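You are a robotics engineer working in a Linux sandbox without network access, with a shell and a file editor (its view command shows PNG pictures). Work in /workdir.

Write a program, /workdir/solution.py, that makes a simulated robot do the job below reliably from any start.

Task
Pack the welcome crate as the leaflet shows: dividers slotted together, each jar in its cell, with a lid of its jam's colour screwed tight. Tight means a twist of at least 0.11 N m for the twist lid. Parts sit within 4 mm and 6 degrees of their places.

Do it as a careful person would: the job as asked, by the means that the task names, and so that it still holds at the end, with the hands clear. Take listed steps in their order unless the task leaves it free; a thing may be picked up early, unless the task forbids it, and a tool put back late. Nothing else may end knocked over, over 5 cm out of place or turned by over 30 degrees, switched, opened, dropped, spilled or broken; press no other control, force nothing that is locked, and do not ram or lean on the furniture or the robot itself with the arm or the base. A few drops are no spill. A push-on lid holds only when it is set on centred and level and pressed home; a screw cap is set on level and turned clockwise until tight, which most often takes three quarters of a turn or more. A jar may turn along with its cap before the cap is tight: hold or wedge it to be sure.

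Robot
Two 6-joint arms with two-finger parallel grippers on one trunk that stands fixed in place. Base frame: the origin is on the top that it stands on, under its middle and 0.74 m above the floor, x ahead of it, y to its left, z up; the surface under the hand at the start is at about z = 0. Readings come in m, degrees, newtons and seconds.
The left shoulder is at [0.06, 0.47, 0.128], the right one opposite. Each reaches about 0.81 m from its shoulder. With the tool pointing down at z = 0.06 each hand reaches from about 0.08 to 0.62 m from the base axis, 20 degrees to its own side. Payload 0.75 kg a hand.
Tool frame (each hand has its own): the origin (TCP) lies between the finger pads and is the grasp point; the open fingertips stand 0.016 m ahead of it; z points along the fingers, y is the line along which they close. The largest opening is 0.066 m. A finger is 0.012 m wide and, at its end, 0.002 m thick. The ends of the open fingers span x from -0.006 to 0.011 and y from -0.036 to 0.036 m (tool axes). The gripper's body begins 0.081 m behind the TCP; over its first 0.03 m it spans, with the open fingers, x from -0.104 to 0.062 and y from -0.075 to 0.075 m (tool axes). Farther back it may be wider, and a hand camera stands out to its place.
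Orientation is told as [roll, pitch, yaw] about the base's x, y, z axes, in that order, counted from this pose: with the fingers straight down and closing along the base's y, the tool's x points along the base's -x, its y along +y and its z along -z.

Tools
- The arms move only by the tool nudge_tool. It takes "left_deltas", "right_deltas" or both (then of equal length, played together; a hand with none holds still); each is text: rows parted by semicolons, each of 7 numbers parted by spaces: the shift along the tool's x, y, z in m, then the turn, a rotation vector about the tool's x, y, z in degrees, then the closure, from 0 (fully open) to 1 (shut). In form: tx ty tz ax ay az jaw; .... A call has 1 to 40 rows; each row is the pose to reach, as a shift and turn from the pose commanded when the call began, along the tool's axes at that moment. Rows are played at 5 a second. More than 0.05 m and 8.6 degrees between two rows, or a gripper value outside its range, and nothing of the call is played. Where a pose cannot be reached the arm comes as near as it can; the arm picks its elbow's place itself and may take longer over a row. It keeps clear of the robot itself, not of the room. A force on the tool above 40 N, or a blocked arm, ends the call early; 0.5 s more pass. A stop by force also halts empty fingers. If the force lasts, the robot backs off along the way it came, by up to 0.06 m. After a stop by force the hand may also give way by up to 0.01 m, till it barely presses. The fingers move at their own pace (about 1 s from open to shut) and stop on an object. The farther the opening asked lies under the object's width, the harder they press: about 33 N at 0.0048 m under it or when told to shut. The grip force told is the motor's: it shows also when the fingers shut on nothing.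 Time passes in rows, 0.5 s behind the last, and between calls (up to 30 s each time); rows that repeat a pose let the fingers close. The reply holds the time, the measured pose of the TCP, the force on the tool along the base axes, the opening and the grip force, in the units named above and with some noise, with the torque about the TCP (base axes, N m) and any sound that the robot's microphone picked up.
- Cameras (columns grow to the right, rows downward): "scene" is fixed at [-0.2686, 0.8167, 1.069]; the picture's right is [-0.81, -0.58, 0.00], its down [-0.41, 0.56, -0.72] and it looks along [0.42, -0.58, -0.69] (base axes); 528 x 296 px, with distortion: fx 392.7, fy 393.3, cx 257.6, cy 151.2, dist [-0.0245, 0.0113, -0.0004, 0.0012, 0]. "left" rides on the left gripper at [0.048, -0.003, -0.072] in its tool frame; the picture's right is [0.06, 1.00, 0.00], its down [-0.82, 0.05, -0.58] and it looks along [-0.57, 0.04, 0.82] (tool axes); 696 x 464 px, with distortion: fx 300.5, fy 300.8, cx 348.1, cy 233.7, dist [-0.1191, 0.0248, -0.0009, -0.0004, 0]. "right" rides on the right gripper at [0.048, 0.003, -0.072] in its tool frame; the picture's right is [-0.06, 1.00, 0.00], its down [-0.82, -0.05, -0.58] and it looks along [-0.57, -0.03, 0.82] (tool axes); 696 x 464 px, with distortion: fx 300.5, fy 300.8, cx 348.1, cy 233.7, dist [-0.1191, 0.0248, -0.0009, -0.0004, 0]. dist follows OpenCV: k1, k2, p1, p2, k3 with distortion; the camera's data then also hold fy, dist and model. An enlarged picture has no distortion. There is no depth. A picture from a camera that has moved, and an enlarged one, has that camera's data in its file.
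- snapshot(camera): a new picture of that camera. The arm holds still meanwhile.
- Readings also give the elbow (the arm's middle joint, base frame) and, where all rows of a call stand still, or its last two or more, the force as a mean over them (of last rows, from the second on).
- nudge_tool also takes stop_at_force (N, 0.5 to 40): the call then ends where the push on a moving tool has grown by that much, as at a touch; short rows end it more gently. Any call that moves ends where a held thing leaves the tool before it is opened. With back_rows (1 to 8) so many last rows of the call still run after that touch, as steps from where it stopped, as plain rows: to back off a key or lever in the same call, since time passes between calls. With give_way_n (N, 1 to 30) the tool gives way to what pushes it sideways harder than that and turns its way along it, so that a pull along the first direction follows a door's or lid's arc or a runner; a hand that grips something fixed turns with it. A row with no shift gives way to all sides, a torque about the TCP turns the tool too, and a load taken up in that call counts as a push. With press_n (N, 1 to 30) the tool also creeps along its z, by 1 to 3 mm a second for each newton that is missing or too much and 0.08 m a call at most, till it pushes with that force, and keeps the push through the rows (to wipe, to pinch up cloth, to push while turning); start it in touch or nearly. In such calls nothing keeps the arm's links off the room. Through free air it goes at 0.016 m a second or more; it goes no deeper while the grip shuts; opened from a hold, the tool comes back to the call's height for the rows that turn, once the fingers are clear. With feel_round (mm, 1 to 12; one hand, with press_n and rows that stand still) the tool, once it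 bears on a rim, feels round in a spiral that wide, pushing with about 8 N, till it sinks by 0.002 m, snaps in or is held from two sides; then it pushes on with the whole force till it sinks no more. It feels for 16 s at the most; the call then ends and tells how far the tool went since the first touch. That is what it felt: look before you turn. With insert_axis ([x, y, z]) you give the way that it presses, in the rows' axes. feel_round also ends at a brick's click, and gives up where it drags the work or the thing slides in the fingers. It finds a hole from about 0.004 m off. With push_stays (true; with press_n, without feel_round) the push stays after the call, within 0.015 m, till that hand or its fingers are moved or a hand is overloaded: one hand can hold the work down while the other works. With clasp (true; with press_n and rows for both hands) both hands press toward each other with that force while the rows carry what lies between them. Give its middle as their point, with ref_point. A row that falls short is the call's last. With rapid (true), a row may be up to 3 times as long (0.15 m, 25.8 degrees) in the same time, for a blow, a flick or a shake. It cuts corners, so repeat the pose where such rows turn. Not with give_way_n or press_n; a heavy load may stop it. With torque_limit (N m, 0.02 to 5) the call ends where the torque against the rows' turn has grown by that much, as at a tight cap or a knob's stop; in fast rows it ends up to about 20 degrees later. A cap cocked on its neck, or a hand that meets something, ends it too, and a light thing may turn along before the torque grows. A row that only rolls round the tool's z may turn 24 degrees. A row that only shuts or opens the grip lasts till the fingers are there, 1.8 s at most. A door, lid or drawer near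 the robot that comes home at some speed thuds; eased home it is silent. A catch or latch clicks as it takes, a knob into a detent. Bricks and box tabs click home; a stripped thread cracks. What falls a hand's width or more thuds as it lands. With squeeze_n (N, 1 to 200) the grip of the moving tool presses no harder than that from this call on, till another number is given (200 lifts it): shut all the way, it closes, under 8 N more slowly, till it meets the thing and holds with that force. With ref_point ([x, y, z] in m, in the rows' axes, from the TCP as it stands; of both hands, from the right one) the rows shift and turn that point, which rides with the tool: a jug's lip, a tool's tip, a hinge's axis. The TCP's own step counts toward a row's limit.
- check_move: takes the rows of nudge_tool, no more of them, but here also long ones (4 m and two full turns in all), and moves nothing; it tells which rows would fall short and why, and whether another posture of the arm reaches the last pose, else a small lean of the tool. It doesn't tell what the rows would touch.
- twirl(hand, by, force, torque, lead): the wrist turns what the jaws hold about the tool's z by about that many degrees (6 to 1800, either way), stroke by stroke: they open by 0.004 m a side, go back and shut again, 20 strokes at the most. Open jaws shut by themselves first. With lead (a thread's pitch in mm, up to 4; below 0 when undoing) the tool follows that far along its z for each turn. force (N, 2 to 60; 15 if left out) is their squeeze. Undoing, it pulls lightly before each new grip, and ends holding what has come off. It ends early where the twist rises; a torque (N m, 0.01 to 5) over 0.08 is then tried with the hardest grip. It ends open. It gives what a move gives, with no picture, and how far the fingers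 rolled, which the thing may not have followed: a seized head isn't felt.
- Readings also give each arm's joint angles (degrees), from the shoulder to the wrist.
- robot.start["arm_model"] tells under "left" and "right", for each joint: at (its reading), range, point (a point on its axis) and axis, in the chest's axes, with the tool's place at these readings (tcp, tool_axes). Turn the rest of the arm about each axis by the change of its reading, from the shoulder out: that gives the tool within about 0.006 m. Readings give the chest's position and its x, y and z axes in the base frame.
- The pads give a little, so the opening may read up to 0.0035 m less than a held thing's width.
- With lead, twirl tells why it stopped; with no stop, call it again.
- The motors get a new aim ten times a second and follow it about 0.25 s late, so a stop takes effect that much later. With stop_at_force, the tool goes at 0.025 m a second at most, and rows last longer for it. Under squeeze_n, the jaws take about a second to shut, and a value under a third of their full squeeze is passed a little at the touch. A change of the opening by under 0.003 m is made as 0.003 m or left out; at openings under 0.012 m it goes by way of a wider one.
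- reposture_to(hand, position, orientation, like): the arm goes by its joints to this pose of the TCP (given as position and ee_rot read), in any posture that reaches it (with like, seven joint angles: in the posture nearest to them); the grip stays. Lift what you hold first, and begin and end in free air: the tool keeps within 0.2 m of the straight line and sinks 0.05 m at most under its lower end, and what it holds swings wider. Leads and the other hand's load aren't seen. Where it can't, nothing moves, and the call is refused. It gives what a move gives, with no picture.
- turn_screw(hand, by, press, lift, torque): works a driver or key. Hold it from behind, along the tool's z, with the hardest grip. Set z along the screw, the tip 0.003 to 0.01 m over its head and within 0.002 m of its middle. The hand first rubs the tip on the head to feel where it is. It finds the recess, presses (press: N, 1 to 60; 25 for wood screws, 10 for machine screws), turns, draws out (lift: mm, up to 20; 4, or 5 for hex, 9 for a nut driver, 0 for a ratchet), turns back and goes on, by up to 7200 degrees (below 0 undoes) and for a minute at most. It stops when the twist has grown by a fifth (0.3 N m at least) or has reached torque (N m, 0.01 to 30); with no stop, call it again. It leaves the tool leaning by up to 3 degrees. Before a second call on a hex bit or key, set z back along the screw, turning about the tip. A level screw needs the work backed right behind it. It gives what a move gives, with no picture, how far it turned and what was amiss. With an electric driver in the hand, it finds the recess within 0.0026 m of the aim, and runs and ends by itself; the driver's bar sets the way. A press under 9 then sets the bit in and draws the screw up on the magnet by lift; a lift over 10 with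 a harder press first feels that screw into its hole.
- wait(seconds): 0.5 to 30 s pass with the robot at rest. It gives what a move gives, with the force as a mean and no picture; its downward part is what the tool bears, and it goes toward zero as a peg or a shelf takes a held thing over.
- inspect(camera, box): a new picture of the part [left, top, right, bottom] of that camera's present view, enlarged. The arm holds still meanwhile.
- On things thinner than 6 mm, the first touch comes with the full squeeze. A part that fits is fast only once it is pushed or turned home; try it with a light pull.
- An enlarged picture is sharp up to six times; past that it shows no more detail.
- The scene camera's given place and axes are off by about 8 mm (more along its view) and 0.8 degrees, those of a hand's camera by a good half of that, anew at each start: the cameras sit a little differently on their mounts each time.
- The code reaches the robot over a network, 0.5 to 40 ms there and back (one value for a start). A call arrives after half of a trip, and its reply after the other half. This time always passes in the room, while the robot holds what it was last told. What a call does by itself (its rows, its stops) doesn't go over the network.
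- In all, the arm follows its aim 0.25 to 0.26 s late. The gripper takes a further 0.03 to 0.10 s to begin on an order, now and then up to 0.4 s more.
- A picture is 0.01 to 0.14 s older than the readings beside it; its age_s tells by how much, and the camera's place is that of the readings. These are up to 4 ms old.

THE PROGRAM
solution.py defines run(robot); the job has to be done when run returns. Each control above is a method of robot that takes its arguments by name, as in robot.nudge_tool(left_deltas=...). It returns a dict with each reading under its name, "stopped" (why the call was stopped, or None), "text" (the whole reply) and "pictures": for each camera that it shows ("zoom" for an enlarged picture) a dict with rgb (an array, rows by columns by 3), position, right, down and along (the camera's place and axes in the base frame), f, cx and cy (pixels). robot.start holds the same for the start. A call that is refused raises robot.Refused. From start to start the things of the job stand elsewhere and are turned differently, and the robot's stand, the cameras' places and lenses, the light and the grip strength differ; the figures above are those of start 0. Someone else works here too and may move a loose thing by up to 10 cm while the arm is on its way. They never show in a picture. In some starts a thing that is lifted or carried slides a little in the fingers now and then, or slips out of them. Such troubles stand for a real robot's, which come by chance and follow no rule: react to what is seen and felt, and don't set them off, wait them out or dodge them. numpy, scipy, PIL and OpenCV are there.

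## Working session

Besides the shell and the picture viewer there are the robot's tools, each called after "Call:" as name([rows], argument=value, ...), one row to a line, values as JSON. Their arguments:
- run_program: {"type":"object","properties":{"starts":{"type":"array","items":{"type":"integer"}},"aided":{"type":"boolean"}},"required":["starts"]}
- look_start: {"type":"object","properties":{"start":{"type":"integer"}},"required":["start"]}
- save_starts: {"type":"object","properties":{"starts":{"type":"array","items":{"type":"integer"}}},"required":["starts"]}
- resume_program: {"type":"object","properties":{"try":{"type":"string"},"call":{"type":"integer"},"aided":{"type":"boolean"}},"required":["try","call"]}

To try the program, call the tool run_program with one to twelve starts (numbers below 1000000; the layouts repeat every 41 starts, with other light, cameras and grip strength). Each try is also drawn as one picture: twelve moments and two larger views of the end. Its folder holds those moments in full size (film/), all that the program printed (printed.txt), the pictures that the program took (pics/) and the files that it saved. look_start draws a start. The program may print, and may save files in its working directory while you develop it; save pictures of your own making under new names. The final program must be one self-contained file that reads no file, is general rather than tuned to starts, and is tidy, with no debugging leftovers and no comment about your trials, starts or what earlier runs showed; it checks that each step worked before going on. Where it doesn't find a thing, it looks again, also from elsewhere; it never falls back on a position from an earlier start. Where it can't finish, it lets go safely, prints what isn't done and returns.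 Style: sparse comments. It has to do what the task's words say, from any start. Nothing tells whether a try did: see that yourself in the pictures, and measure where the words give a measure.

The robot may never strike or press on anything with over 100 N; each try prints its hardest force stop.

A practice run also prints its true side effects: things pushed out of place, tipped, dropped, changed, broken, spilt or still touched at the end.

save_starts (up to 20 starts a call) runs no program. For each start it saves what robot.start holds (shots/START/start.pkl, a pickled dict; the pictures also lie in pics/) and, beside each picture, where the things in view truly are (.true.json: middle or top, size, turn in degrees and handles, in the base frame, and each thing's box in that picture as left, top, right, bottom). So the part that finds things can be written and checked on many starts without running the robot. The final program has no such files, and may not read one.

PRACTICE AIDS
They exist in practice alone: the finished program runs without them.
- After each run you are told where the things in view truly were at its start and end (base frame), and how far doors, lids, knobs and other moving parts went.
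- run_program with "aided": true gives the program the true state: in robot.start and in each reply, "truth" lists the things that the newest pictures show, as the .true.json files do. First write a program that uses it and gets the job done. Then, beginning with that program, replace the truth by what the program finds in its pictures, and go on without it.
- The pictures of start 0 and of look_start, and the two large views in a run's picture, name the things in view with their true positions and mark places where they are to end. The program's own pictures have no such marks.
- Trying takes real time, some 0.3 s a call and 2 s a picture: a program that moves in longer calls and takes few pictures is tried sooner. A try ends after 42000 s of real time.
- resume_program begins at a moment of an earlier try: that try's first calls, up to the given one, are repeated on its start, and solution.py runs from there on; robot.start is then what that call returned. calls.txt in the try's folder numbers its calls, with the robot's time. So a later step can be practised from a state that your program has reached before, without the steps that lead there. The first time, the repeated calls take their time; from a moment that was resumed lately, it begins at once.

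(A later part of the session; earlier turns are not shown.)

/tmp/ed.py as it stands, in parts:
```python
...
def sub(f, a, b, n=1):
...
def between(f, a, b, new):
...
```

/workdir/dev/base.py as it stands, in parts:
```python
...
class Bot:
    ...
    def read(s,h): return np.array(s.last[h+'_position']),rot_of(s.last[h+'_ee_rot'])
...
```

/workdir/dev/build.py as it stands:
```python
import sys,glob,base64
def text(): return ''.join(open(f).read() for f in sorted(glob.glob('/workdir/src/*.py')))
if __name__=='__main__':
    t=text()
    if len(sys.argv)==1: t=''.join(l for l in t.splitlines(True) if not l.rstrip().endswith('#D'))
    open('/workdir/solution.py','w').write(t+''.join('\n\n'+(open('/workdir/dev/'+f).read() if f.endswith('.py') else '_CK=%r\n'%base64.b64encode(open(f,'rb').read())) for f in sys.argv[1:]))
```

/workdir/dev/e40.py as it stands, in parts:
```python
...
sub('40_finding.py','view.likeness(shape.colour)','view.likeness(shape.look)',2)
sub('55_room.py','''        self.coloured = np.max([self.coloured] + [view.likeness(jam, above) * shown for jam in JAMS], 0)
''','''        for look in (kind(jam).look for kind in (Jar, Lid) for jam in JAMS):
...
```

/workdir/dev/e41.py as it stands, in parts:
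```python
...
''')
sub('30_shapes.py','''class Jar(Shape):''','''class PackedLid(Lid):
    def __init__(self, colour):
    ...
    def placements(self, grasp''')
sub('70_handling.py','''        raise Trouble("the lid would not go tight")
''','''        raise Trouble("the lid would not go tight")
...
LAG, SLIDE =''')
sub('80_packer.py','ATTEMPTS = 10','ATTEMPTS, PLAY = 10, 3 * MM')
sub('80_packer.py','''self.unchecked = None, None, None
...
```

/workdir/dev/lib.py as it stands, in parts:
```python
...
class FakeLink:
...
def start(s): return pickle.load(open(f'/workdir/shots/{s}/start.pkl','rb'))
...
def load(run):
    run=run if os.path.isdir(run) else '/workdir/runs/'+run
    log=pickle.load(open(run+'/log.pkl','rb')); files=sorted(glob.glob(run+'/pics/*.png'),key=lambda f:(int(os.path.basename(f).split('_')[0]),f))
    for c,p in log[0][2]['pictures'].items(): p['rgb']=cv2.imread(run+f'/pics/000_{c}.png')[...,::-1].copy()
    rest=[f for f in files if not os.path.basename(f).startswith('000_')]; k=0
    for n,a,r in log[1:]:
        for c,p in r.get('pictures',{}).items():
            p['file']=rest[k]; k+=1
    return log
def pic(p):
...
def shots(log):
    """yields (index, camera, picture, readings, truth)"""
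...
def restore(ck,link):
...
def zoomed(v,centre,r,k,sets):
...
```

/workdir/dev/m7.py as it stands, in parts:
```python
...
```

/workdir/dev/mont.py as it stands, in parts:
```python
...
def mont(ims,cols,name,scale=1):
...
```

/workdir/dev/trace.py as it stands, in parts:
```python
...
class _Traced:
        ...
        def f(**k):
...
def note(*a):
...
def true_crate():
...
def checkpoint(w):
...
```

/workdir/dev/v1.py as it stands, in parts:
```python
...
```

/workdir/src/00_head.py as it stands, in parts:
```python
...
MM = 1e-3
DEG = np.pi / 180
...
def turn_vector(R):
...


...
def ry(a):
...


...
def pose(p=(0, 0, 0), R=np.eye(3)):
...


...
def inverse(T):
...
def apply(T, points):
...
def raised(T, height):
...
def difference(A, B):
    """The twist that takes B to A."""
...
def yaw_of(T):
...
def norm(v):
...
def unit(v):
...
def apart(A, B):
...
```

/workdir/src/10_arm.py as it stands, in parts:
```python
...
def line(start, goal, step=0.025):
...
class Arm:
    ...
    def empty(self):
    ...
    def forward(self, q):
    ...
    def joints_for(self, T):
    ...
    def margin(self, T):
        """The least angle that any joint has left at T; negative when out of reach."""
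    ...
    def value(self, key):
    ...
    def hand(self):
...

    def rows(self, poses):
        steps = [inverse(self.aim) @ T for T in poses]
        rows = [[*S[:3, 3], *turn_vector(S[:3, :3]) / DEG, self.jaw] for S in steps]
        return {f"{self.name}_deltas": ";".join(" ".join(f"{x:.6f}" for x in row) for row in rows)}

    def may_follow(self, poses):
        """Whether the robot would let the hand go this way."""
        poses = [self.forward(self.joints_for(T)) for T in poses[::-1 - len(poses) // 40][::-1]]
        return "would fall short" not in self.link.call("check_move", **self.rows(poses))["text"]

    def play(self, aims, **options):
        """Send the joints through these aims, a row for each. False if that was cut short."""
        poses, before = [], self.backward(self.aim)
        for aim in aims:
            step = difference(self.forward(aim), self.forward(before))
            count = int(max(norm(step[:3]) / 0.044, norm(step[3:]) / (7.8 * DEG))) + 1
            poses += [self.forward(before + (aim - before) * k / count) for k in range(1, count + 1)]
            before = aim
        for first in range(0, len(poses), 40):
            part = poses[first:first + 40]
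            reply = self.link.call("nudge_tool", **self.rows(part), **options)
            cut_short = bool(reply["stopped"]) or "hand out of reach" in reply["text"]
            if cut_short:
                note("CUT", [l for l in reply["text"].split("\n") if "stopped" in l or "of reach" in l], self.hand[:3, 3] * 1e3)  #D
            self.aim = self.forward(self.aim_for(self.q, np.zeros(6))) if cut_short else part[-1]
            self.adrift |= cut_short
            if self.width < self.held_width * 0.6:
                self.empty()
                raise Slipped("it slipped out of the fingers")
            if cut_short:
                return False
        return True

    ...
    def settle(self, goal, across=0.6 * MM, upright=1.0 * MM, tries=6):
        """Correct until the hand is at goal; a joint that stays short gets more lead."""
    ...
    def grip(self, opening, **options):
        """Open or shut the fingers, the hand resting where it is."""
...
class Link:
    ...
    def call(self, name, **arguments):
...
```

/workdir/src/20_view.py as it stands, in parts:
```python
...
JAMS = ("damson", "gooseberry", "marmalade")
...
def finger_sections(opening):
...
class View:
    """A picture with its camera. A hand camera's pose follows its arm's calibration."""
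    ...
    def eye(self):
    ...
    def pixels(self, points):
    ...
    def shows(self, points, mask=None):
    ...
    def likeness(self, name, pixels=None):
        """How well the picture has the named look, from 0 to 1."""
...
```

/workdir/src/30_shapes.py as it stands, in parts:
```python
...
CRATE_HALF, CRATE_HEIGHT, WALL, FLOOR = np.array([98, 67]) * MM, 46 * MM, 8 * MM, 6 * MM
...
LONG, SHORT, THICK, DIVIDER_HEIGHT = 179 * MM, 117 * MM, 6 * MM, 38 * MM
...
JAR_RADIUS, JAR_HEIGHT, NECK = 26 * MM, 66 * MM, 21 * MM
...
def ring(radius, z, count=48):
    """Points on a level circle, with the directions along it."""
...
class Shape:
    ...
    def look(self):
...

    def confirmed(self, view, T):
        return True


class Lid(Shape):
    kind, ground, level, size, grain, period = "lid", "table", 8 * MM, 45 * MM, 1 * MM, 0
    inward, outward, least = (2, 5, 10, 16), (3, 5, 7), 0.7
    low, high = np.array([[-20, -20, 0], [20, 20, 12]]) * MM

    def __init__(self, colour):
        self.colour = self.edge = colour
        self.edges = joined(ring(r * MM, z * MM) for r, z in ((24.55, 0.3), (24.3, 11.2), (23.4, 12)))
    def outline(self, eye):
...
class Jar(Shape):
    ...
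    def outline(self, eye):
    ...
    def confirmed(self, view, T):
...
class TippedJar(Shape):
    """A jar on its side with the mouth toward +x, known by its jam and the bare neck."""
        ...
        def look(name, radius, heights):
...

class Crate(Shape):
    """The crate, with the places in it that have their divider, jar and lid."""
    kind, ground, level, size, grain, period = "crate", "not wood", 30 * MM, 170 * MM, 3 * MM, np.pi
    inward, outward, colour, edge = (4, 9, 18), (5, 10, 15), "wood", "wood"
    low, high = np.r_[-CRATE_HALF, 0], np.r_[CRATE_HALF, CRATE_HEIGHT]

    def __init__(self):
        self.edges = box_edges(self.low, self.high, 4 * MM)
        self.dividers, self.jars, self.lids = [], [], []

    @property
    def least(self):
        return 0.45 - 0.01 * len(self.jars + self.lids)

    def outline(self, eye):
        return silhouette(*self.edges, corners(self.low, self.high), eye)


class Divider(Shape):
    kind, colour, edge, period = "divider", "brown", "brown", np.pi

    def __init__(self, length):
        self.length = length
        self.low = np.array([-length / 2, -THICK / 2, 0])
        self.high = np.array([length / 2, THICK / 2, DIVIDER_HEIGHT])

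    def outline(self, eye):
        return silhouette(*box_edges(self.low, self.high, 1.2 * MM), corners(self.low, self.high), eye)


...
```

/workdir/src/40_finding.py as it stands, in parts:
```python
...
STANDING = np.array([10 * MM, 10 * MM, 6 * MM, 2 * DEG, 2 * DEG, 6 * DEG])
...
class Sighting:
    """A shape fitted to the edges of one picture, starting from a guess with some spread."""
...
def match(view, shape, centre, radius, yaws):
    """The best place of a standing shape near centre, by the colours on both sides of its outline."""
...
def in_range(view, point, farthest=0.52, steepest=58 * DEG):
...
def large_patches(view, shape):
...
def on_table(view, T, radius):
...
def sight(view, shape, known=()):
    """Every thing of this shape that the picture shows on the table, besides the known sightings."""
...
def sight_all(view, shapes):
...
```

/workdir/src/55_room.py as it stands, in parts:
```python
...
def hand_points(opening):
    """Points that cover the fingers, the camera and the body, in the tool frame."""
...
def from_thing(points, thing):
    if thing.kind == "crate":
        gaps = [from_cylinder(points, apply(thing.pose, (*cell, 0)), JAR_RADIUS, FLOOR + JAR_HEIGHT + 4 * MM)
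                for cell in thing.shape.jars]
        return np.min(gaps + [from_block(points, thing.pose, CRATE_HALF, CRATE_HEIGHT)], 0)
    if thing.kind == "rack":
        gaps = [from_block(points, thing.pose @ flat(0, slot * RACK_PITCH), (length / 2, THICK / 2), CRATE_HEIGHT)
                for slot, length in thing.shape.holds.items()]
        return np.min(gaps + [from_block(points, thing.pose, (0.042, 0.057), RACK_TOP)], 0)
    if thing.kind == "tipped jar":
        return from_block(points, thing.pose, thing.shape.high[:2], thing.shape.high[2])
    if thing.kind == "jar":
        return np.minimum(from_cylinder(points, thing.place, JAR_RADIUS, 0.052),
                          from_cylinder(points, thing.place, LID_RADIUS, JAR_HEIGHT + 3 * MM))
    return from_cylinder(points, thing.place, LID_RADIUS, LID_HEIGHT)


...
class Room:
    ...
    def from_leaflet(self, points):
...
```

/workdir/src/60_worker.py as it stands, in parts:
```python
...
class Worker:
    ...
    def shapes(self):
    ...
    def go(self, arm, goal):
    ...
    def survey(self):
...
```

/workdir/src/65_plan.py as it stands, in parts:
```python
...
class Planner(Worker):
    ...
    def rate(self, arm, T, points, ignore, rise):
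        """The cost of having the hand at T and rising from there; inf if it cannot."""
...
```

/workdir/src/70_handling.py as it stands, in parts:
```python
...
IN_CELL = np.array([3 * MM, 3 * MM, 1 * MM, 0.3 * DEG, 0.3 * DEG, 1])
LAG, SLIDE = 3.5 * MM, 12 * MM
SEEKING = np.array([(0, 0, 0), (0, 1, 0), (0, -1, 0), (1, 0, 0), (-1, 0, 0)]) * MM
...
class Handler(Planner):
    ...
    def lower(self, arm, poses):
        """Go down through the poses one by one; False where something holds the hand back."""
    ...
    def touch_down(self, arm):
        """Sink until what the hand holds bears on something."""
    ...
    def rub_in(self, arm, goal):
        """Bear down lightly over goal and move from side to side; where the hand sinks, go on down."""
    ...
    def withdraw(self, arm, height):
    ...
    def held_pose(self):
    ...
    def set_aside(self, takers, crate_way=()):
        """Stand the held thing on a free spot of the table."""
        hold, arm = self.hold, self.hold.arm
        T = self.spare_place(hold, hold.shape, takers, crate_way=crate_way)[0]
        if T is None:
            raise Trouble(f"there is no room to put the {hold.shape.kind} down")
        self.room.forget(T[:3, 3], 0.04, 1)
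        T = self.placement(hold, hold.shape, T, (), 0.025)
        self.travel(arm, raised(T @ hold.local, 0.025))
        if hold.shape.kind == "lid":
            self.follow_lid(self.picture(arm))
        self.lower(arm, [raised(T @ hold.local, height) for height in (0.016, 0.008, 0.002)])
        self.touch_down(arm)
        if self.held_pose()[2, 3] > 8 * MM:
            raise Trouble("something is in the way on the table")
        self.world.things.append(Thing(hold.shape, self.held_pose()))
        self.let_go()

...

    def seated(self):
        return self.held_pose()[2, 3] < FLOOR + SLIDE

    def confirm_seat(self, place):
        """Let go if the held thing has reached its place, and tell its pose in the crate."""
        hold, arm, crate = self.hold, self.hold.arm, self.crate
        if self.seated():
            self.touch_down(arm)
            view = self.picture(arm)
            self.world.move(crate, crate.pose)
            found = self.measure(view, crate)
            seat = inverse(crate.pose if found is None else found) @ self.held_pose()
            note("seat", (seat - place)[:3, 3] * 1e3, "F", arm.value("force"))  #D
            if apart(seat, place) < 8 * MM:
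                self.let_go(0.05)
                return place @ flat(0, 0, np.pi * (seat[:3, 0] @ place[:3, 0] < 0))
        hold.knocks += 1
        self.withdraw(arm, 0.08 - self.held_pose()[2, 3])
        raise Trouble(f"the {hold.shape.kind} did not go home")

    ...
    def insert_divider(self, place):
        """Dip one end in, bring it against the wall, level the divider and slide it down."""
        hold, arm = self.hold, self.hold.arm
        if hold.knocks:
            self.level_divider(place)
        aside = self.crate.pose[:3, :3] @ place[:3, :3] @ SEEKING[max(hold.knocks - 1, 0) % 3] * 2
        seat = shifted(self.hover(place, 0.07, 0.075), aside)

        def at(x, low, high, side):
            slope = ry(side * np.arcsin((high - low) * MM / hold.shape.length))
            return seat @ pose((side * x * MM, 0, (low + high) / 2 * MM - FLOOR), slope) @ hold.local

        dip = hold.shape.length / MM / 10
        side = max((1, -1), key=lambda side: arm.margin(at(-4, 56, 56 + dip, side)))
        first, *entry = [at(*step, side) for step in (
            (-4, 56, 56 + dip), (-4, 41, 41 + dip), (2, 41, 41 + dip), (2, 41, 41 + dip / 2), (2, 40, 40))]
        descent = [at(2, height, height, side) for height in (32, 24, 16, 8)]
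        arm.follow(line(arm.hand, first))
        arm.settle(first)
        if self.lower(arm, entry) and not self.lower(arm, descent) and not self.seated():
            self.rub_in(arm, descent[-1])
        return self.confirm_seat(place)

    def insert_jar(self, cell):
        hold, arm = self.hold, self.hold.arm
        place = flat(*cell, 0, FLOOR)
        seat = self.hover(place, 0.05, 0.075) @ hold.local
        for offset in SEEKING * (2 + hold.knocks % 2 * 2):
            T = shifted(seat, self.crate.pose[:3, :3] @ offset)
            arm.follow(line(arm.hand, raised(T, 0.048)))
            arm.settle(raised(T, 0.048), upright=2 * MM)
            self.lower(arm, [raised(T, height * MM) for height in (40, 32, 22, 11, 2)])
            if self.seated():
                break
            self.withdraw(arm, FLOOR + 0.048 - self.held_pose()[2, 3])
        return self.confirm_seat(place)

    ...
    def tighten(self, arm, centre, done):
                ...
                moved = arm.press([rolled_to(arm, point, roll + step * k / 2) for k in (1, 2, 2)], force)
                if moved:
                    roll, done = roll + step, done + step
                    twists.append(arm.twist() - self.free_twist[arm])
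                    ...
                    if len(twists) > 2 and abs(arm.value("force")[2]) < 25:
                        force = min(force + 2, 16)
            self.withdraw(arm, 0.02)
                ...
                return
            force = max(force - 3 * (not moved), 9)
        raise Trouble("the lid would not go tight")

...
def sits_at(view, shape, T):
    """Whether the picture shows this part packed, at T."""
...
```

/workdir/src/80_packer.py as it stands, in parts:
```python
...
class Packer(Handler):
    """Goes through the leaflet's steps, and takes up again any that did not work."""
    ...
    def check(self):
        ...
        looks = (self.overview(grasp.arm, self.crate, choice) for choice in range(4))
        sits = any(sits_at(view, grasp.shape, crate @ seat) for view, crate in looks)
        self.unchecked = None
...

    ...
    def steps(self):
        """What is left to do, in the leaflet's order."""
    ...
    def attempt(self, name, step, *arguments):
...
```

```bash
cd /workdir/dev && cat ed.py; cat > w2.py <<'E'
from lib import *
import re,collections
C=collections.Counter()
for d in sorted(glob.glob('../runs/039*')+glob.glob('../runs/034*')):
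    for n,a,r in pickle.load(open(d+'/log.pkl','rb')):
        if n=='check_move':
            t=r.get('text',r.get('refused')); C[re.sub(r'[\d.]+','#',t.split(';')[0])[:150]]+=1
for k,v in C.most_common(12): print(v,k)
E
python w2.py; sed -n 1,95p ../src/10_arm.py
```

```text
import re
def sub(f, a, b, n=1):
    p='/workdir/src/'+f; t=open(p).read()
    assert t.count(a)==n, (f, a[:60], t.count(a))
    open(p,'w').write(t.replace(a,b))
def between(f, a, b, new):
    p='/workdir/src/'+f; t=open(p).read()
    i=t.index(a); j=t.index(b,i+1) if b else len(t)
    open(p,'w').write(t[:i]+new+t[j:])
59 every row is in reach
6 right hand would fall short: row # (row #: joint # at its end (# is at the shoulder)
4 right hand would fall short: row #, #, # (row #: the arm would meet the robot's body
4 right hand would fall short: row #, #, #, # (row #: the arm would meet the robot's body
2 right hand would fall short: row # (row #: the arm would meet the robot's body
1 right hand would fall short: row #, #, #, #, #, #, #, # (row #: joint # at its end (# is at the shoulder)
1 left hand would fall short: row #, #, #, #, #, #, #, #, #, #, #, #, # (row #: joint # at its end (# is at the shoulder)
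1 left hand would fall short: row #, #, #, #, #, #, #, #, #, # (row #: joint # at its end (# is at the shoulder)


# ---------------------------------------------------------------- arms

UPPER_ARM, UPPER_BEND = np.hypot(0.05955, 0.3), np.arctan2(0.05955, 0.3)
FOREARM, HAND, STRETCH = 0.3, 0.1998, 0.601
TOOL = np.array([[0, 0, 1.], [0, 1, 0], [-1, 0, 0]])
DOWN = np.diag([-1., 1, -1])
JOINT_LOW = np.array([-170, -98, 24, -120, 12, -168]) * DEG
JOINT_HIGH = np.array([170, 66, 172, 120, 121, 168]) * DEG
STIFFNESS = np.array([80, 130, 225, 65, 72, 12.])
STILL = np.array([.04, .06, .05, .1, .1, .1]) * DEG
OPEN = 0.066
TIP = 0.016

# Calibration of an arm: joint offsets, sag of shoulder and elbow, shift of the base,
# the camera's shift and turn on the hand, and the tilt of the base.
OFFSET, SAG, BASE, MOUNT, TILT = slice(0, 6), slice(6, 8), slice(8, 11), slice(11, 17), slice(17, 19)
CALIBRATION_SPREAD = np.r_[np.array([1, .4, .5, 3, 1.5, 3, .4, .6]) * DEG, [1.5 * MM, 1.5 * MM, 1 * MM],
                           [5 * MM] * 3, [0.4 * DEG] * 3, [0.35 * DEG] * 2]


class Trouble(Exception):
    """A step did not work out."""


class Slipped(Trouble):
    """What the hand held has left it."""


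def hand_down(yaw, lean=0.0):
    """Tool axes with the fingers down, leaning by a turn about their closing line."""
    return rz(yaw) @ ry(-lean) @ DOWN


def line(start, goal, step=0.025):
    twist = difference(goal, start)
    count = int(max(norm(twist[:3]) / step, norm(twist[3:]) / (6 * DEG)) + 0.98)
    return [nudged(start, twist * k / count) for k in range(1, count + 1)] or [goal]


def yaw_and_swing(R):
    yaw = yaw_of(R @ DOWN)
    return yaw, turn_vector(rz(-yaw) @ R @ DOWN)


class Arm:
    """One arm. Poses are true ones; joint angles are as the motors read them."""

    def __init__(self, link, name):
        self.link, self.name = link, name
        self.side = 1 if name == "right" else -1
        self.shoulder = np.add(link.start["arm_model"][name]["point"][1],
                               link.start["chest position"])
        self.calibration = np.zeros(len(CALIBRATION_SPREAD))
        self.mount = inverse(self.reading()) @ camera_pose(link.start["pictures"][name])
        self.aim, self.adrift = self.reading(), True
        self.jaw = 0.0
        self.empty()

    def empty(self):
        self.held_width, self.load, self.carried = 0.0, 0.0, np.zeros((0, 3))

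    def chain(self, q):
        heading = rz(q[0])
        elbow = self.shoulder + heading @ ry(q[1] + UPPER_BEND)[:, 2] * UPPER_ARM
        forearm = heading @ ry(q[1] + q[2] - np.pi / 2)
        wrist = elbow + forearm[:, 0] * FOREARM
        R = forearm @ rx(q[3]) @ ry(q[4]) @ rx(q[5]) @ TOOL
        return elbow, wrist, pose(wrist + R[:, 2] * HAND, R)

    def forward(self, q):
        return self.chain(q)[2]

    def backward(self, T):
        w = T[:3, 3] - T[:3, 2] * HAND - self.shoulder
        heading, r = np.arctan2(w[1], w[0]), np.hypot(w[0], w[1])
        d = np.hypot(r, w[2])
        c = np.clip((UPPER_ARM ** 2 + d * d - FOREARM ** 2) / (2 * UPPER_ARM * d), -1, 1)
        upper = np.pi / 2 - np.arctan2(w[2], r) - np.arccos(c)
        pitch = np.arctan2(UPPER_ARM * np.cos(upper) - w[2], r - UPPER_ARM * np.sin(upper))
        M = (rz(heading) @ ry(pitch)).T @ T[:3, :3] @ TOOL.T
        return np.array([heading, upper - UPPER_BEND, pitch + np.pi / 2 - upper + UPPER_BEND,
                         np.arctan2(M[1, 0], -M[2, 0]), np.arccos(np.clip(M[0, 0], -1, 1)),
                         np.arctan2(M[0, 1], M[0, 2])])

    def jacobian(self, q):
        T = self.forward(q)
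        return np.array([difference(self.forward(q + d), T) / 1e-6 for d in np.eye(6) * 1e-6]).T

    def joint_error(self, q, calibration):
        fore = np.sin(q[1] + q[2])
        upper = np.sin(q[1] + UPPER_BEND)
        error = calibration[OFFSET].copy()
        error[1:3] += calibration[SAG] * [0.55 * upper + 0.45 * fore - 0.7, fore - 0.9]
```

```bash
cd /workdir/dev && grep -n "TROUBLE" ../runs/039_start46/notes.txt | head -4; python m7.py 039_start46 0.467 0.166 0.026 190 330 60
```

```text
95:[241] TROUBLE damson jar it slipped out of the fingers
121:[339] TROUBLE damson jar not found: damson jar
147:[444] TROUBLE damson jar not found: damson jar
173:[546] TROUBLE damson jar not found: damson jar
```

```bash
cd /workdir/dev && python m7.py 039_start46 0.467 0.166 0.026 242 444 55
```

```text
(no output)
```

View /workdir/view/m.png

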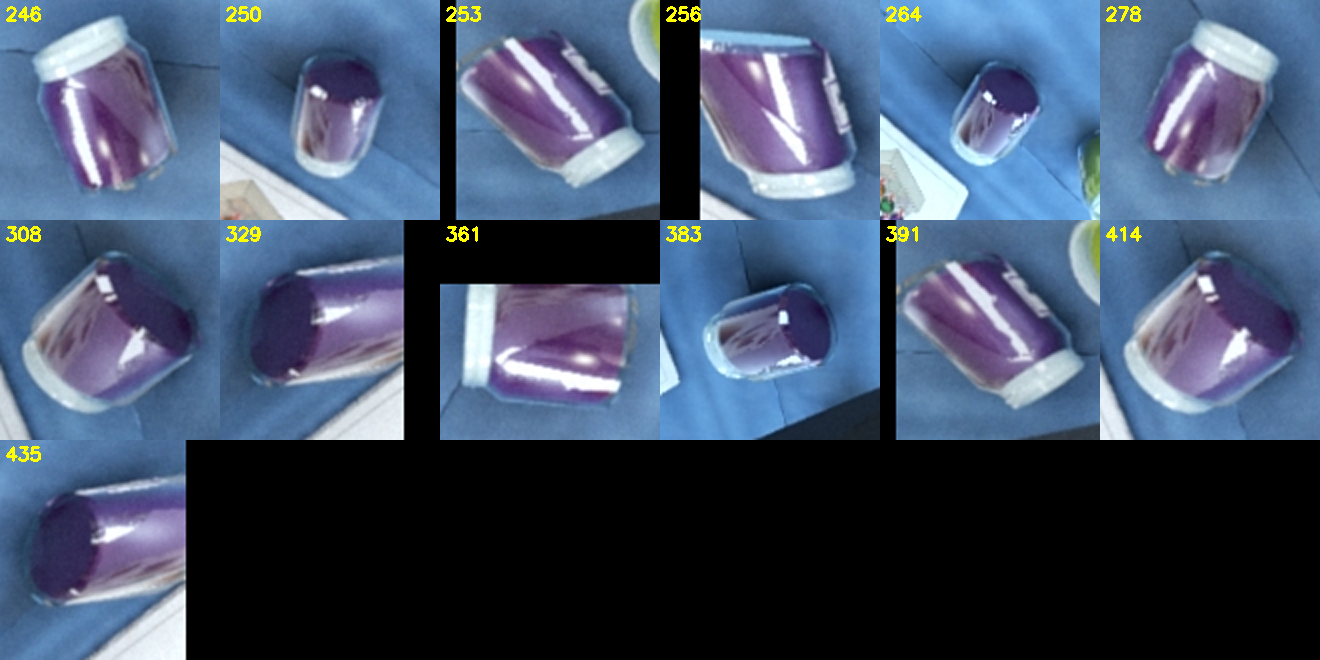

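```bash
cd /workdir/dev && cat > w3.py <<'E'
from lib import *
run='039_start46'; P=np.array([.467,.166,.026]); a,b=242,444
log=load(run); L=FakeLink(log[0][2]); w=restore(f'../runs/{run}/ck241.ck',L); ims=[]
shape=TippedJar('damson')
for i,c,p,last,tr in shots(log):
    if a<=i<=b:
        L.last=last; arm=w.arms[c=='right']; arm.empty(); v=View(pic(p),arm)
        if v.shows([P])[0] and in_range(v,P):
            pts=[q for q in large_patches(v,shape) if norm(q-P)<.05]
            if not pts: print(i,'no patch'); continue
            score,T=match(v,shape,pts[0],.075,np.arange(0,shape.period,7.5*DEG))
            score,T=match(v,shape,T[:2,3],0.02,yaw_of(T)+np.arange(-6,7,2)*DEG)
            s=Sighting(v,shape,T,STANDING,3*shape.grain)
            print(i,'score %.2f'%score,(T[:2,3]-P[:2])*1e3,'%.0f'%(yaw_of(T)/DEG),on_table(v,T,.054),'agree %.2f seen %.2f'%(s.agrees,s.seen),(s.pose[:3,3]-P*[1,1,0])*1e3,'%.0f'%(yaw_of(s.pose)/DEG),shape.confirmed(v,s.pose),len(sight(v,shape)),[(x.shape.kind) for x in sight_all(v,w.shapes()) if norm((x.pose[:3,3]-P)[:2])<.05])
            ims.append(zoomed(v,P,55,3,[(apply(s.pose,shape.outline(apply(inverse(s.pose),v.eye))[0]),(255,0,0)),(s.edges,(0,255,0))]))
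mont(ims[:8],4,'/workdir/view/m.png')
E
python w3.py
```

```text
246 score 0.73 [-0.05  4.45] 34 True agree 0.91 seen 1.00 [ 1.31  3.33 -4.31] 31 False 0 []
250 score 0.62 [5.05 9.56] -145 True agree 0.79 seen 1.00 [ 3.68  7.41 -1.65] -147 False 0 []
253 score 0.75 [0.65 4.93] 27 True agree 0.63 seen 1.00 [0.86 6.58 0.51] 28 False 0 []
256 score 0.56 [0.24 5.5 ] 28 True agree 0.58 seen 0.88 [0.09 6.89 0.63] 28 False 0 []
264 score 0.43 [ 3.85 14.06] -137 True agree 0.62 seen 1.00 [ 5.52 12.64 -5.24] -144 False 0 []
278 score 0.76 [-0.1   3.83] 34 True agree 0.85 seen 1.00 [ 1.4   3.   -1.96] 32 False 0 []
308 score 0.70 [1.78 4.4 ] 30 True agree 0.79 seen 1.00 [ 5.86  5.15 -4.86] 31 False 0 []
329 score 0.48 [9.15 4.86] 28 True agree 0.55 seen 0.71 [ 18.97   1.09 -12.69] 28 False 0 []
361 score 0.60 [-1.44  5.32] 34 True agree 0.90 seen 0.70 [ 1.52  3.98 -1.59] 30 False 0 []
383 score 0.42 [ 4.55 16.45] -133 True agree 0.53 seen 1.00 [ 7.15 17.82 -7.76] -142 False 0 []
391 score 0.75 [1.32 3.04] 25 True agree 0.66 seen 1.00 [ 3.49  1.32 -1.53] 30 False 0 []
414 score 0.71 [1.5  4.29] 30 True agree 0.78 seen 1.00 [ 5.22  5.45 -4.14] 31 False 0 []
435 score 0.48 [6.51 5.33] 28 True agree 0.56 seen 0.68 [ 7.14  2.97 -2.54] 31 False 0 []
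```

View /workdir/view/m.png

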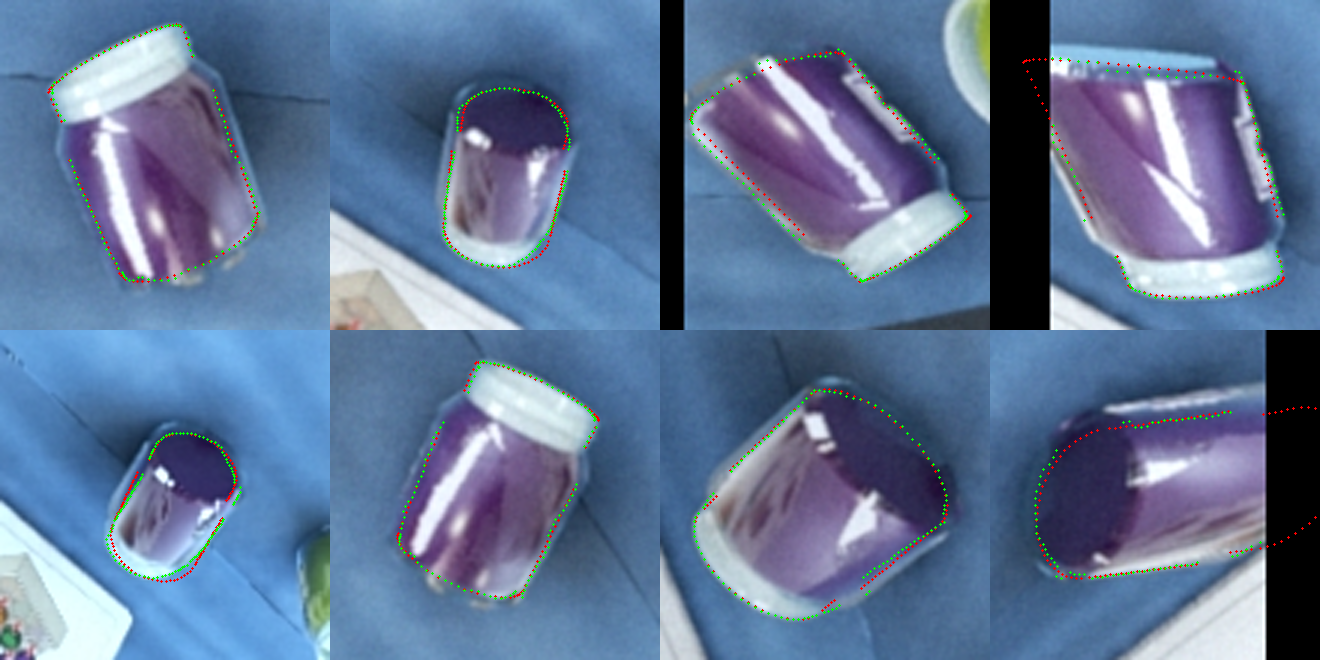

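```bash
cd /workdir/dev && cat >> w3.py <<'E'
E
python - <<'E'
import re
t=open('/workdir/dev/w3.py').read()
i=t.index("            print(i,'score"); j=t.index("            ims.append")
t=t[:i]+'''            def look(name,radius,heights):
                points=apply(s.pose@shape.upright,np.concatenate([ring(radius,z*MM)[0] for z in heights]))
                points=points[(points[:,2]>JAR_RADIUS+radius/2)&v.shows(points)]
                return v.likeness(name,v.pixels(points)).mean() if len(points)>12 else 0
            def look2(name,radius,heights):
                points=apply(s.pose@shape.upright,np.concatenate([ring(radius,z*MM)[0] for z in heights]))
                points=points[v.shows(points)]
                return v.likeness(name,v.pixels(points)).mean() if len(points)>12 else 0
            print(i,'%.0f glass %.2f col %.2f  mid %.2f'%(yaw_of(s.pose)/DEG,look('glass',NECK,(62,65)),look('damson',JAR_RADIUS,(6,42)),look2('damson',.018,(10,20,30,40))),[round(look2(j,.018,(10,20,30,40)),2) for j in JAMS[1:]],len(sight(v,shape)))
'''+t[j:]
open('/workdir/dev/w4.py','w').write(t)
E
python w4.py; grep -l "tipped" ../runs/03[2-9]*/notes.txt
```

```text
246 31 glass 1.00 col 0.39  mid 0.38 [np.float32(0.0), np.float32(0.0)] 0
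250 -147 glass 0.79 col 0.02  mid 0.11 [np.float32(0.0), np.float32(0.0)] 0
253 28 glass 0.98 col 0.24  mid 0.79 [np.float32(0.0), np.float32(0.0)] 0
256 28 glass 0.99 col 0.30  mid 0.74 [np.float32(0.0), np.float32(0.0)] 0
264 -144 glass 0.55 col 0.02  mid 0.10 [np.float32(0.0), np.float32(0.0)] 0
278 32 glass 1.00 col 0.27  mid 0.38 [np.float32(0.0), np.float32(0.0)] 0
308 31 glass 1.00 col 0.19  mid 0.36 [np.float32(0.0), np.float32(0.0)] 0
329 28 glass 0.00 col 0.00  mid 0.46 [np.float32(0.0), np.float32(0.0)] 0
361 30 glass 1.00 col 0.37  mid 0.38 [np.float32(0.0), np.float32(0.0)] 0
383 -142 glass 0.57 col 0.00  mid 0.09 [np.float32(0.0), np.float32(0.0)] 0
391 30 glass 0.76 col 0.24  mid 0.72 [np.float32(0.0), np.float32(0.0)] 0
414 31 glass 1.00 col 0.19  mid 0.39 [np.float32(0.0), np.float32(0.0)] 0
435 31 glass 0.00 col 0.13  mid 0.50 [np.float32(0.0), np.float32(0.0)] 0
```

```bash
cd /workdir/dev && cat > w5.py <<'E'
from lib import *
import sys
rec=[]
def conf(self,view,T):
    def look(name,radius,heights,top=True):
        points=apply(T@self.upright,np.concatenate([ring(radius,z*MM)[0] for z in heights]))
        points=points[((points[:,2]>JAR_RADIUS+radius/2)|(not top))&view.shows(points)]
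        return view.likeness(name,view.pixels(points)).mean() if len(points)>12 else 0
    self.v=look('glass',NECK,(62,65)),look(self.colour,JAR_RADIUS,(6,42)),look(self.colour,.018,(10,20,30,40),False)
    rec.append((T,self.v,self.colour)); return False
TippedJar.confirmed=conf
n=0
for run in sys.argv[1:]:
    log=load(run); L=FakeLink(log[0][2]); cks=sorted(glob.glob(f'/workdir/runs/{run}/ck*.ck'),key=lambda f:int(f.split('ck')[-2][:-1])); w=restore(cks[0],L); N=int(cks[0].split('ck')[-2][:-1])
    for i,c,p,last,tr in shots(log):
        if i>N: break
        L.last=last; arm=w.arms[c=='right']; arm.empty(); v=View(pic(p),arm); rec.clear(); n+=1
        known=sight_all(v,[Lid(j) for j in JAMS])
        for j in JAMS: sight(v,TippedJar(j),known)
        for T,(g,cc,m),j in rec:
            if g>.5 and cc>.12 and m>.22 and w.room.from_leaflet(T[:3,3]*[1,1,0])>-.01:
                t=min(w.world.things,key=lambda t:apart(t.pose,T)); print(run,i,j,'%.2f %.2f %.2f'%(g,cc,m),t.kind,t.colour,'%.0f'%(apart(t.pose,T)*1e3),'z%.0f'%(T[2,3]*1e3))
print(n)
E
(python w5.py 039_start46 039_start502 039_start503 039_start519 039_start523 039_start534 > /tmp/a 2>&1 & python w5.py 039_start535 039_start552 039_start554 039_start555 034_start71 034_start65 > /tmp/b 2>&1; wait); cat /tmp/a /tmp/b | wc -l; cat /tmp/a /tmp/b | head -50
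```

```text
20
039_start46 41 gooseberry 0.51 0.32 0.62 jar gooseberry 6 z5
039_start46 41 gooseberry 0.57 0.17 0.47 jar gooseberry 3 z11
039_start46 44 gooseberry 0.69 0.47 0.67 jar gooseberry 3 z7
039_start503 15 marmalade 0.94 0.23 0.56 jar marmalade 3 z8
039_start519 12 gooseberry 0.62 0.59 0.56 jar gooseberry 7 z-1
039_start523 36 marmalade 0.96 0.30 0.72 jar marmalade 4 z13
039_start534 15 marmalade 0.95 0.57 0.72 jar marmalade 7 z1
72
039_start535 18 damson 1.00 0.36 0.50 jar damson 21 z-7
039_start535 22 damson 0.54 0.25 0.38 jar damson 12 z3
039_start535 44 marmalade 0.92 0.14 0.52 jar marmalade 1 z11
039_start552 15 marmalade 0.99 0.37 0.33 crate wood 93 z8
039_start554 35 damson 0.53 0.28 0.37 jar damson 21 z-4
039_start554 38 damson 0.70 0.34 0.38 jar damson 26 z-7
039_start554 41 damson 1.00 0.34 0.37 jar damson 14 z-2
034_start71 15 damson 1.00 0.26 0.52 jar damson 22 z-4
034_start71 18 damson 1.00 0.35 0.56 jar damson 21 z-4
034_start71 21 damson 0.84 0.17 0.55 jar damson 20 z-2
034_start65 12 marmalade 1.00 0.56 0.61 jar marmalade 11 z-6
72
```

```bash
cd /workdir/dev && python - <<'E'
from ed import *
between('30_shapes.py','''    def confirmed(self, view, T):
        def look(name, radius, heights):''','''

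class Crate''','''    def confirmed(self, view, T):
        """From behind its bottom it cannot be told from a standing jar."""
        def look(name, radius, heights, above):
            points = apply(T @ self.upright, np.concatenate([ring(radius, z * MM)[0] for z in heights]))
            points = points[(points[:, 2] > above) & view.shows(points)]
            return view.likeness(name, view.pixels(points)).mean() if len(points) > 12 else 0

        x, y, z = apply(inverse(T), view.eye)
        return (-x < max(abs(y), z / 3) and look("glass", NECK, (62, 65), JAR_RADIUS + NECK / 2) > 0.5
                and look(self.colour, 18 * MM, (10, 20, 30, 40), 0) > 0.25)
''')
t=open('w5.py').read()
i=t.index('rec=[]'); j=t.index('n=0')
t=t[:i]+t[j:]
t=t.replace(' rec.clear();','')
i=t.index('        for j in JAMS: sight')
t=t[:i]+'''        for j in JAMS:
          for s in sight(v,TippedJar(j),known):
            T=s.pose
            if w.room.from_leaflet(T[:3,3]*[1,1,0])>-.01:
                t=min(w.world.things,key=lambda t:apart(t.pose,T)); print(run,i,j,apply(inverse(T),v.eye),t.kind,t.colour,'%.0f'%(apart(t.pose,T)*1e3),'z%.0f'%(T[2,3]*1e3))
print(n)
'''
open('w5.py','w').write(t)
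E
(python w5.py 039_start46 039_start502 039_start503 039_start519 039_start523 039_start534 > /tmp/a 2>&1 & python w5.py 039_start535 039_start552 039_start554 039_start555 034_start71 034_start65 > /tmp/b 2>&1; wait); cat /tmp/a /tmp/b | head -50; python w3.py | cut -c1-140
```

```text
039_start46 41 gooseberry [0.37 0.   0.36] jar gooseberry 6 z5
039_start503 38 gooseberry [ 0.53 -0.01  0.28] jar gooseberry 15 z-4
72
039_start535 22 damson [0.43 0.03 0.38] jar damson 12 z3
039_start552 15 marmalade [ 0.01 -0.17  0.36] crate wood 93 z8
039_start554 35 damson [ 0.41 -0.    0.38] jar damson 21 z-4
039_start554 38 damson [0.37 0.03 0.35] jar damson 26 z-7
034_start71 38 gooseberry [ 0.4  -0.    0.32] jar gooseberry 1 z14
72
246 score 0.73 [-0.05  4.45] 34 True agree 0.91 seen 1.00 [ 1.31  3.33 -4.31] 31 True 1 []
250 score 0.62 [5.05 9.56] -145 True agree 0.79 seen 1.00 [ 3.68  7.41 -1.65] -147 False 0 []
253 score 0.75 [0.65 4.93] 27 True agree 0.63 seen 1.00 [0.86 6.58 0.51] 28 True 1 []
256 score 0.56 [0.24 5.5 ] 28 True agree 0.58 seen 0.88 [0.09 6.89 0.63] 28 True 0 []
264 score 0.43 [ 3.85 14.06] -137 True agree 0.62 seen 1.00 [ 5.52 12.64 -5.24] -144 False 0 []
278 score 0.76 [-0.1   3.83] 34 True agree 0.85 seen 1.00 [ 1.4   3.   -1.96] 32 True 1 []
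308 score 0.70 [1.78 4.4 ] 30 True agree 0.79 seen 1.00 [ 5.86  5.15 -4.86] 31 False 0 []
329 score 0.48 [9.15 4.86] 28 True agree 0.55 seen 0.71 [ 18.97   1.09 -12.69] 28 False 0 []
361 score 0.60 [-1.44  5.32] 34 True agree 0.90 seen 0.70 [ 1.52  3.98 -1.59] 30 True 0 []
383 score 0.42 [ 4.55 16.45] -133 True agree 0.53 seen 1.00 [ 7.15 17.82 -7.76] -142 False 0 []
391 score 0.75 [1.32 3.04] 25 True agree 0.66 seen 1.00 [ 3.49  1.32 -1.53] 30 True 1 []
414 score 0.71 [1.5  4.29] 30 True agree 0.78 seen 1.00 [ 5.22  5.45 -4.14] 31 False 0 []
435 score 0.48 [6.51 5.33] 28 True agree 0.56 seen 0.68 [ 7.14  2.97 -2.54] 31 False 0 []
```

```bash
cd /workdir/dev && python - <<'E'
from ed import *
sub('30_shapes.py','"""From behind its bottom it cannot be told from a standing jar."""','"""Seen along its axis, it cannot be told from a standing jar."""')
sub('30_shapes.py','return (-x < max(abs(y), z / 3) and','return (abs(x) < max(abs(y), z / 3) and')
sub('30_shapes.py','''    kind, colour, edge, period = "divider", "brown", "brown", np.pi
''','''    kind, colour, edge, size, period = "divider", "brown", "brown", LONG, np.pi
''')
sub('55_room.py','''    if thing.kind == "tipped jar":
        return from_block''','''    if thing.shape.period:
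        return from_block''')
# check_move: keep the turn continuous beyond half a circle
between('10_arm.py','    def rows(self, poses):','    def play(','''    def rows(self, poses, unwound=False):
        rows, before = [], np.zeros(3)
        for step in (inverse(self.aim) @ T for T in poses):
            vector = turn_vector(step[:3, :3])
            before = vector - 2 * np.pi * unit(vector) * (unwound and norm(vector - before) > np.pi)
            rows.append(" ".join(f"{x:.6f}" for x in (*step[:3, 3], *before / DEG, self.jaw)))
        return {f"{self.name}_deltas": ";".join(rows)}

    def may_follow(self, poses):
        """Whether the robot would let the hand go this way."""
        poses = [self.forward(self.joints_for(T)) for T in poses[::-1 - len(poses) // 40][::-1]]
        return "would fall short" not in self.link.call("check_move", **self.rows(poses, unwound=True))["text"]

''')
sub('70_handling.py','force = min(force + 2, 16)','force += 2 * (force < 15)')
sub('70_handling.py','force = max(force - 3 * (not moved), 9)','force = np.clip(force + (2 if moved else -3), 9, 18)')
E
python v1.py 039_start555 60 110 long l 2>&1 | cut -c1-150 | head -5; grep "grab divider" ../runs/039_start555/notes.txt | head -3;  ls ../runs/039_start555/*.ck
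```

```text
60 crate [184.  24.] tip [ 3. 62. 28.] div [431.  76.  27.] yaw -32 tilt 0 z [ 8. 46.] F [1. 1. 0.]
62 crate [251.  -4.] tip [ 5. 62. 27.] div [365.  50.  27.] yaw -31 tilt 0 z [ 8. 46.] F [-19.   1.  -1.]
63 crate [252.  -4.] tip [ 5. 61. 27.] div [364.  50.  27.] yaw -31 tilt 0 z [ 8. 46.] F [-6. -0. -1.]
85 crate [252.  -4.] tip [-271.  337.  248.] div [364.  50.  28.] yaw -31 tilt 0 z [ 9. 48.] F [4. 5. 3.]
87 crate [252.  -4.] tip [-271.  337.  248.] div [365.  50.  78.] yaw -31 tilt 1 z [59. 97.] F [6. 6. 4.]
[86] grab divider right 0 [ 0.1   0.33 -0.55] width 5.1
../runs/039_start555/ck114.ck
../runs/039_start555/ck155.ck
../runs/039_start555/ck189.ck
../runs/039_start555/ck207.ck
../runs/039_start555/ck215.ck
../runs/039_start555/ck221.ck
../runs/039_start555/ck227.ck
../runs/039_start555/ck233.ck
../runs/039_start555/ck239.ck
../runs/039_start555/ck44.ck
```

```bash
cd /workdir && for d in runs/03[249]_*; do n=$(grep -c "  rub" $d/notes.txt); t=$(grep -c "TROUBLE.*divider" $d/notes.txt); [ $n -gt 0 -o $t -gt 0 ] && echo "$d rubs $n troubles $t : $(grep '  rub' $d/notes.txt | cut -d' ' -f1 | tr '\n' ' ' | cut -c1-80)"; done; grep -h "^\[[0-9]*\] seat" runs/03[249]_*/notes.txt | awk -F'[][]' '{split($4,a," "); printf "%d\n", a[3]+0.5}' | sort -n | uniq -c | tr '\n' ';'
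```

```text
runs/032_start0 rubs 1 troubles 0 : [122] 
runs/032_start28 rubs 1 troubles 0 : [165] 
runs/032_start30 rubs 0 troubles 10 : 
runs/032_start34 rubs 0 troubles 1 : 
runs/034_start46 rubs 0 troubles 10 : 
runs/034_start51 rubs 4 troubles 1 : [112] [113] [114] [115] 
runs/039_start502 rubs 2 troubles 1 : [125] [126] 
runs/039_start523 rubs 1 troubles 0 : [162] 
runs/039_start554 rubs 12 troubles 10 : [251] [252] [253] [254] [289] [290] [291] [292] [335] [336] [337] [338] 
runs/039_start555 rubs 12 troubles 10 : [110] [111] [112] [113] [151] [152] [153] [154] [185] [186] [187] [188] 
      1 -3;      2 -2;    221 0;     42 1;      5 3;      7 4;      5 5;      1 7;
```

```bash
cd /workdir/dev && python - <<'E'
from ed import *
sub('70_handling.py','LAG, SLIDE = 3.5 * MM, 12 * MM','LAG, SLIDE, GUIDED = 3.5 * MM, 20 * MM, {"jar": 12 * MM, "divider": 24 * MM}')
between('70_handling.py','    def seated(self):','            self.touch_down(arm)\n            view','''    def guided(self):
        """Whether the held thing is so deep in the crate that it can be let go."""
        return self.held_pose()[2, 3] < FLOOR + GUIDED[self.hold.shape.kind]

    def confirm_seat(self, place):
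        """Let go if the held thing has reached its place, and tell its pose in the crate."""
        hold, arm, crate = self.hold, self.hold.arm, self.crate
        if self.guided():
''')
between('70_handling.py','        if self.lower(arm, entry) and not self.lower(arm, descent)','    def insert_jar','''        if self.lower(arm, entry) and not self.lower(arm, descent) and not self.guided():
            self.rub_in(arm, descent[-1])
        return self.press_home(hold, self.confirm_seat(place))

    def press_home(self, grasp, seat):
        """Press on the middle of a divider with the shut fingers; its pose in the crate after that."""
        arm, R = grasp.arm, grasp.local[:3, :3]
        tips = finger_sections(0)[:, 0].reshape(-1, 3) @ R.T
        for share in (0, 1 / 3, 1):
            spot = np.r_[grasp.point[:2] * share - tips[:, :2].mean(0), DIVIDER_HEIGHT - tips[:, 2].min()]
            T = self.crate.pose @ seat @ pose(spot, R)
            if np.isfinite(self.rate(arm, T, hand_points(0), [self.crate], 0.03)):
                break
        arm.grip(0)
        arm.settle(raised(T, arm.hand[2, 3] - T[2, 3]), upright=2 * MM)
        if not self.lower(arm, line(arm.hand, T, 0.007)):
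            self.rub_in(arm, T)
        self.touch_down(arm)
        height = arm.hand[2, 3] - T[2, 3]
        note("pressed", difference(arm.hand, T)[:3] * 1e3, "F", arm.value("force"), true_crate())  #D
        self.withdraw(arm, 0.025)
        return raised(seat, height * (height > LAG))

''')
sub('70_handling.py','if self.seated():','if self.guided():')
sub('70_handling.py','SEEKING[max(hold.knocks - 1, 0) % 3] * 2','SEEKING[max(hold.knocks - 1, 0) % len(SEEKING)] * 2')
sub('80_packer.py','sits = any(sits_at(view','sits = seat[2, 3] < FLOOR + LAG and any(sits_at(view')
E
cat > r1.py <<'E'
def run(robot):
    packer = restore(robot)
    for k, v in (('unfound', []), ('centred', False)): packer.__dict__.setdefault(k, v)
    for _ in range(6):
        name, *step = packer.steps()[0]
        note("=====", name)
        if packer.attempt(name, packer.advance, name, *step) and "check" in name:
            break
    note(true_crate()); print(packer.steps()[0][0])
E
cat > r3.py <<'E'
# dividers only, with faults put into the grasp (deep grip / along / pitch) or the aim
import random
def run(robot):
    packer = Packer(robot)
    rnd = random.Random(int(robot.start["left_force"][0] * 10 + robot.start["left_force"][1] * 1000))
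    packer.survey()
    plain_grab, plain_hover = packer.grab, packer.hover
    state = {}
    def grab(thing, grasp, kind, seat=np.eye(4)):
        if thing.kind != 'rack': return plain_grab(thing, grasp, kind, seat)
        fault = rnd.choice(FAULTS); state['aim'] = fault.get('aim')
        note('FAULT', fault, grasp.point, grasp.lean)
        E = pose(grasp.point) @ pose(np.array([fault.get('x', 0), 0, fault.get('z', 0)]) * MM, ry(fault.get('pitch', 0) * DEG)) @ pose(-grasp.point)
        if grasp.arm.margin(raised(thing.pose @ seat @ E @ grasp.local, .03)) < 0: E[:3, :3] = np.eye(3); E[:3, 3] = 0; note('no fault')
        return plain_grab(thing, grasp, kind, seat @ E) @ inverse(E), E
    def grab2(thing, grasp, kind, seat=np.eye(4)):
        r = grab(thing, grasp, kind, seat)
        return r[0] @ r[1] if isinstance(r, tuple) else r
    def hover(place, rise, height):
        T = plain_hover(place, rise, height)
        if state.get('aim') and height > .05: T = T @ pose(np.array(state.pop('aim')) * MM)
        return T
    packer.grab, packer.hover = grab2, hover
    for _ in range(16):
        name, *step = packer.steps()[0]
        if 'jar' in name: break
        note("=====", name); packer.unchecked or checkpoint(packer)
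        packer.attempt(name, packer.advance, name, *step)
    note('END', true_crate()); print(packer.steps()[0][0])
FAULTS = [dict(z=14), dict(z=9), dict(z=12, x=3), dict(z=8, x=-3), dict(pitch=8, z=4), dict(pitch=-8, z=4), dict(aim=(2.5, 0, 0)), dict(aim=(-2.5, 0, 0)), dict(aim=(0, 2, 0)), dict(x=4), dict()]
E
cd .. && python dev/build.py r3.py trace.py
```

```text
(no output)
```

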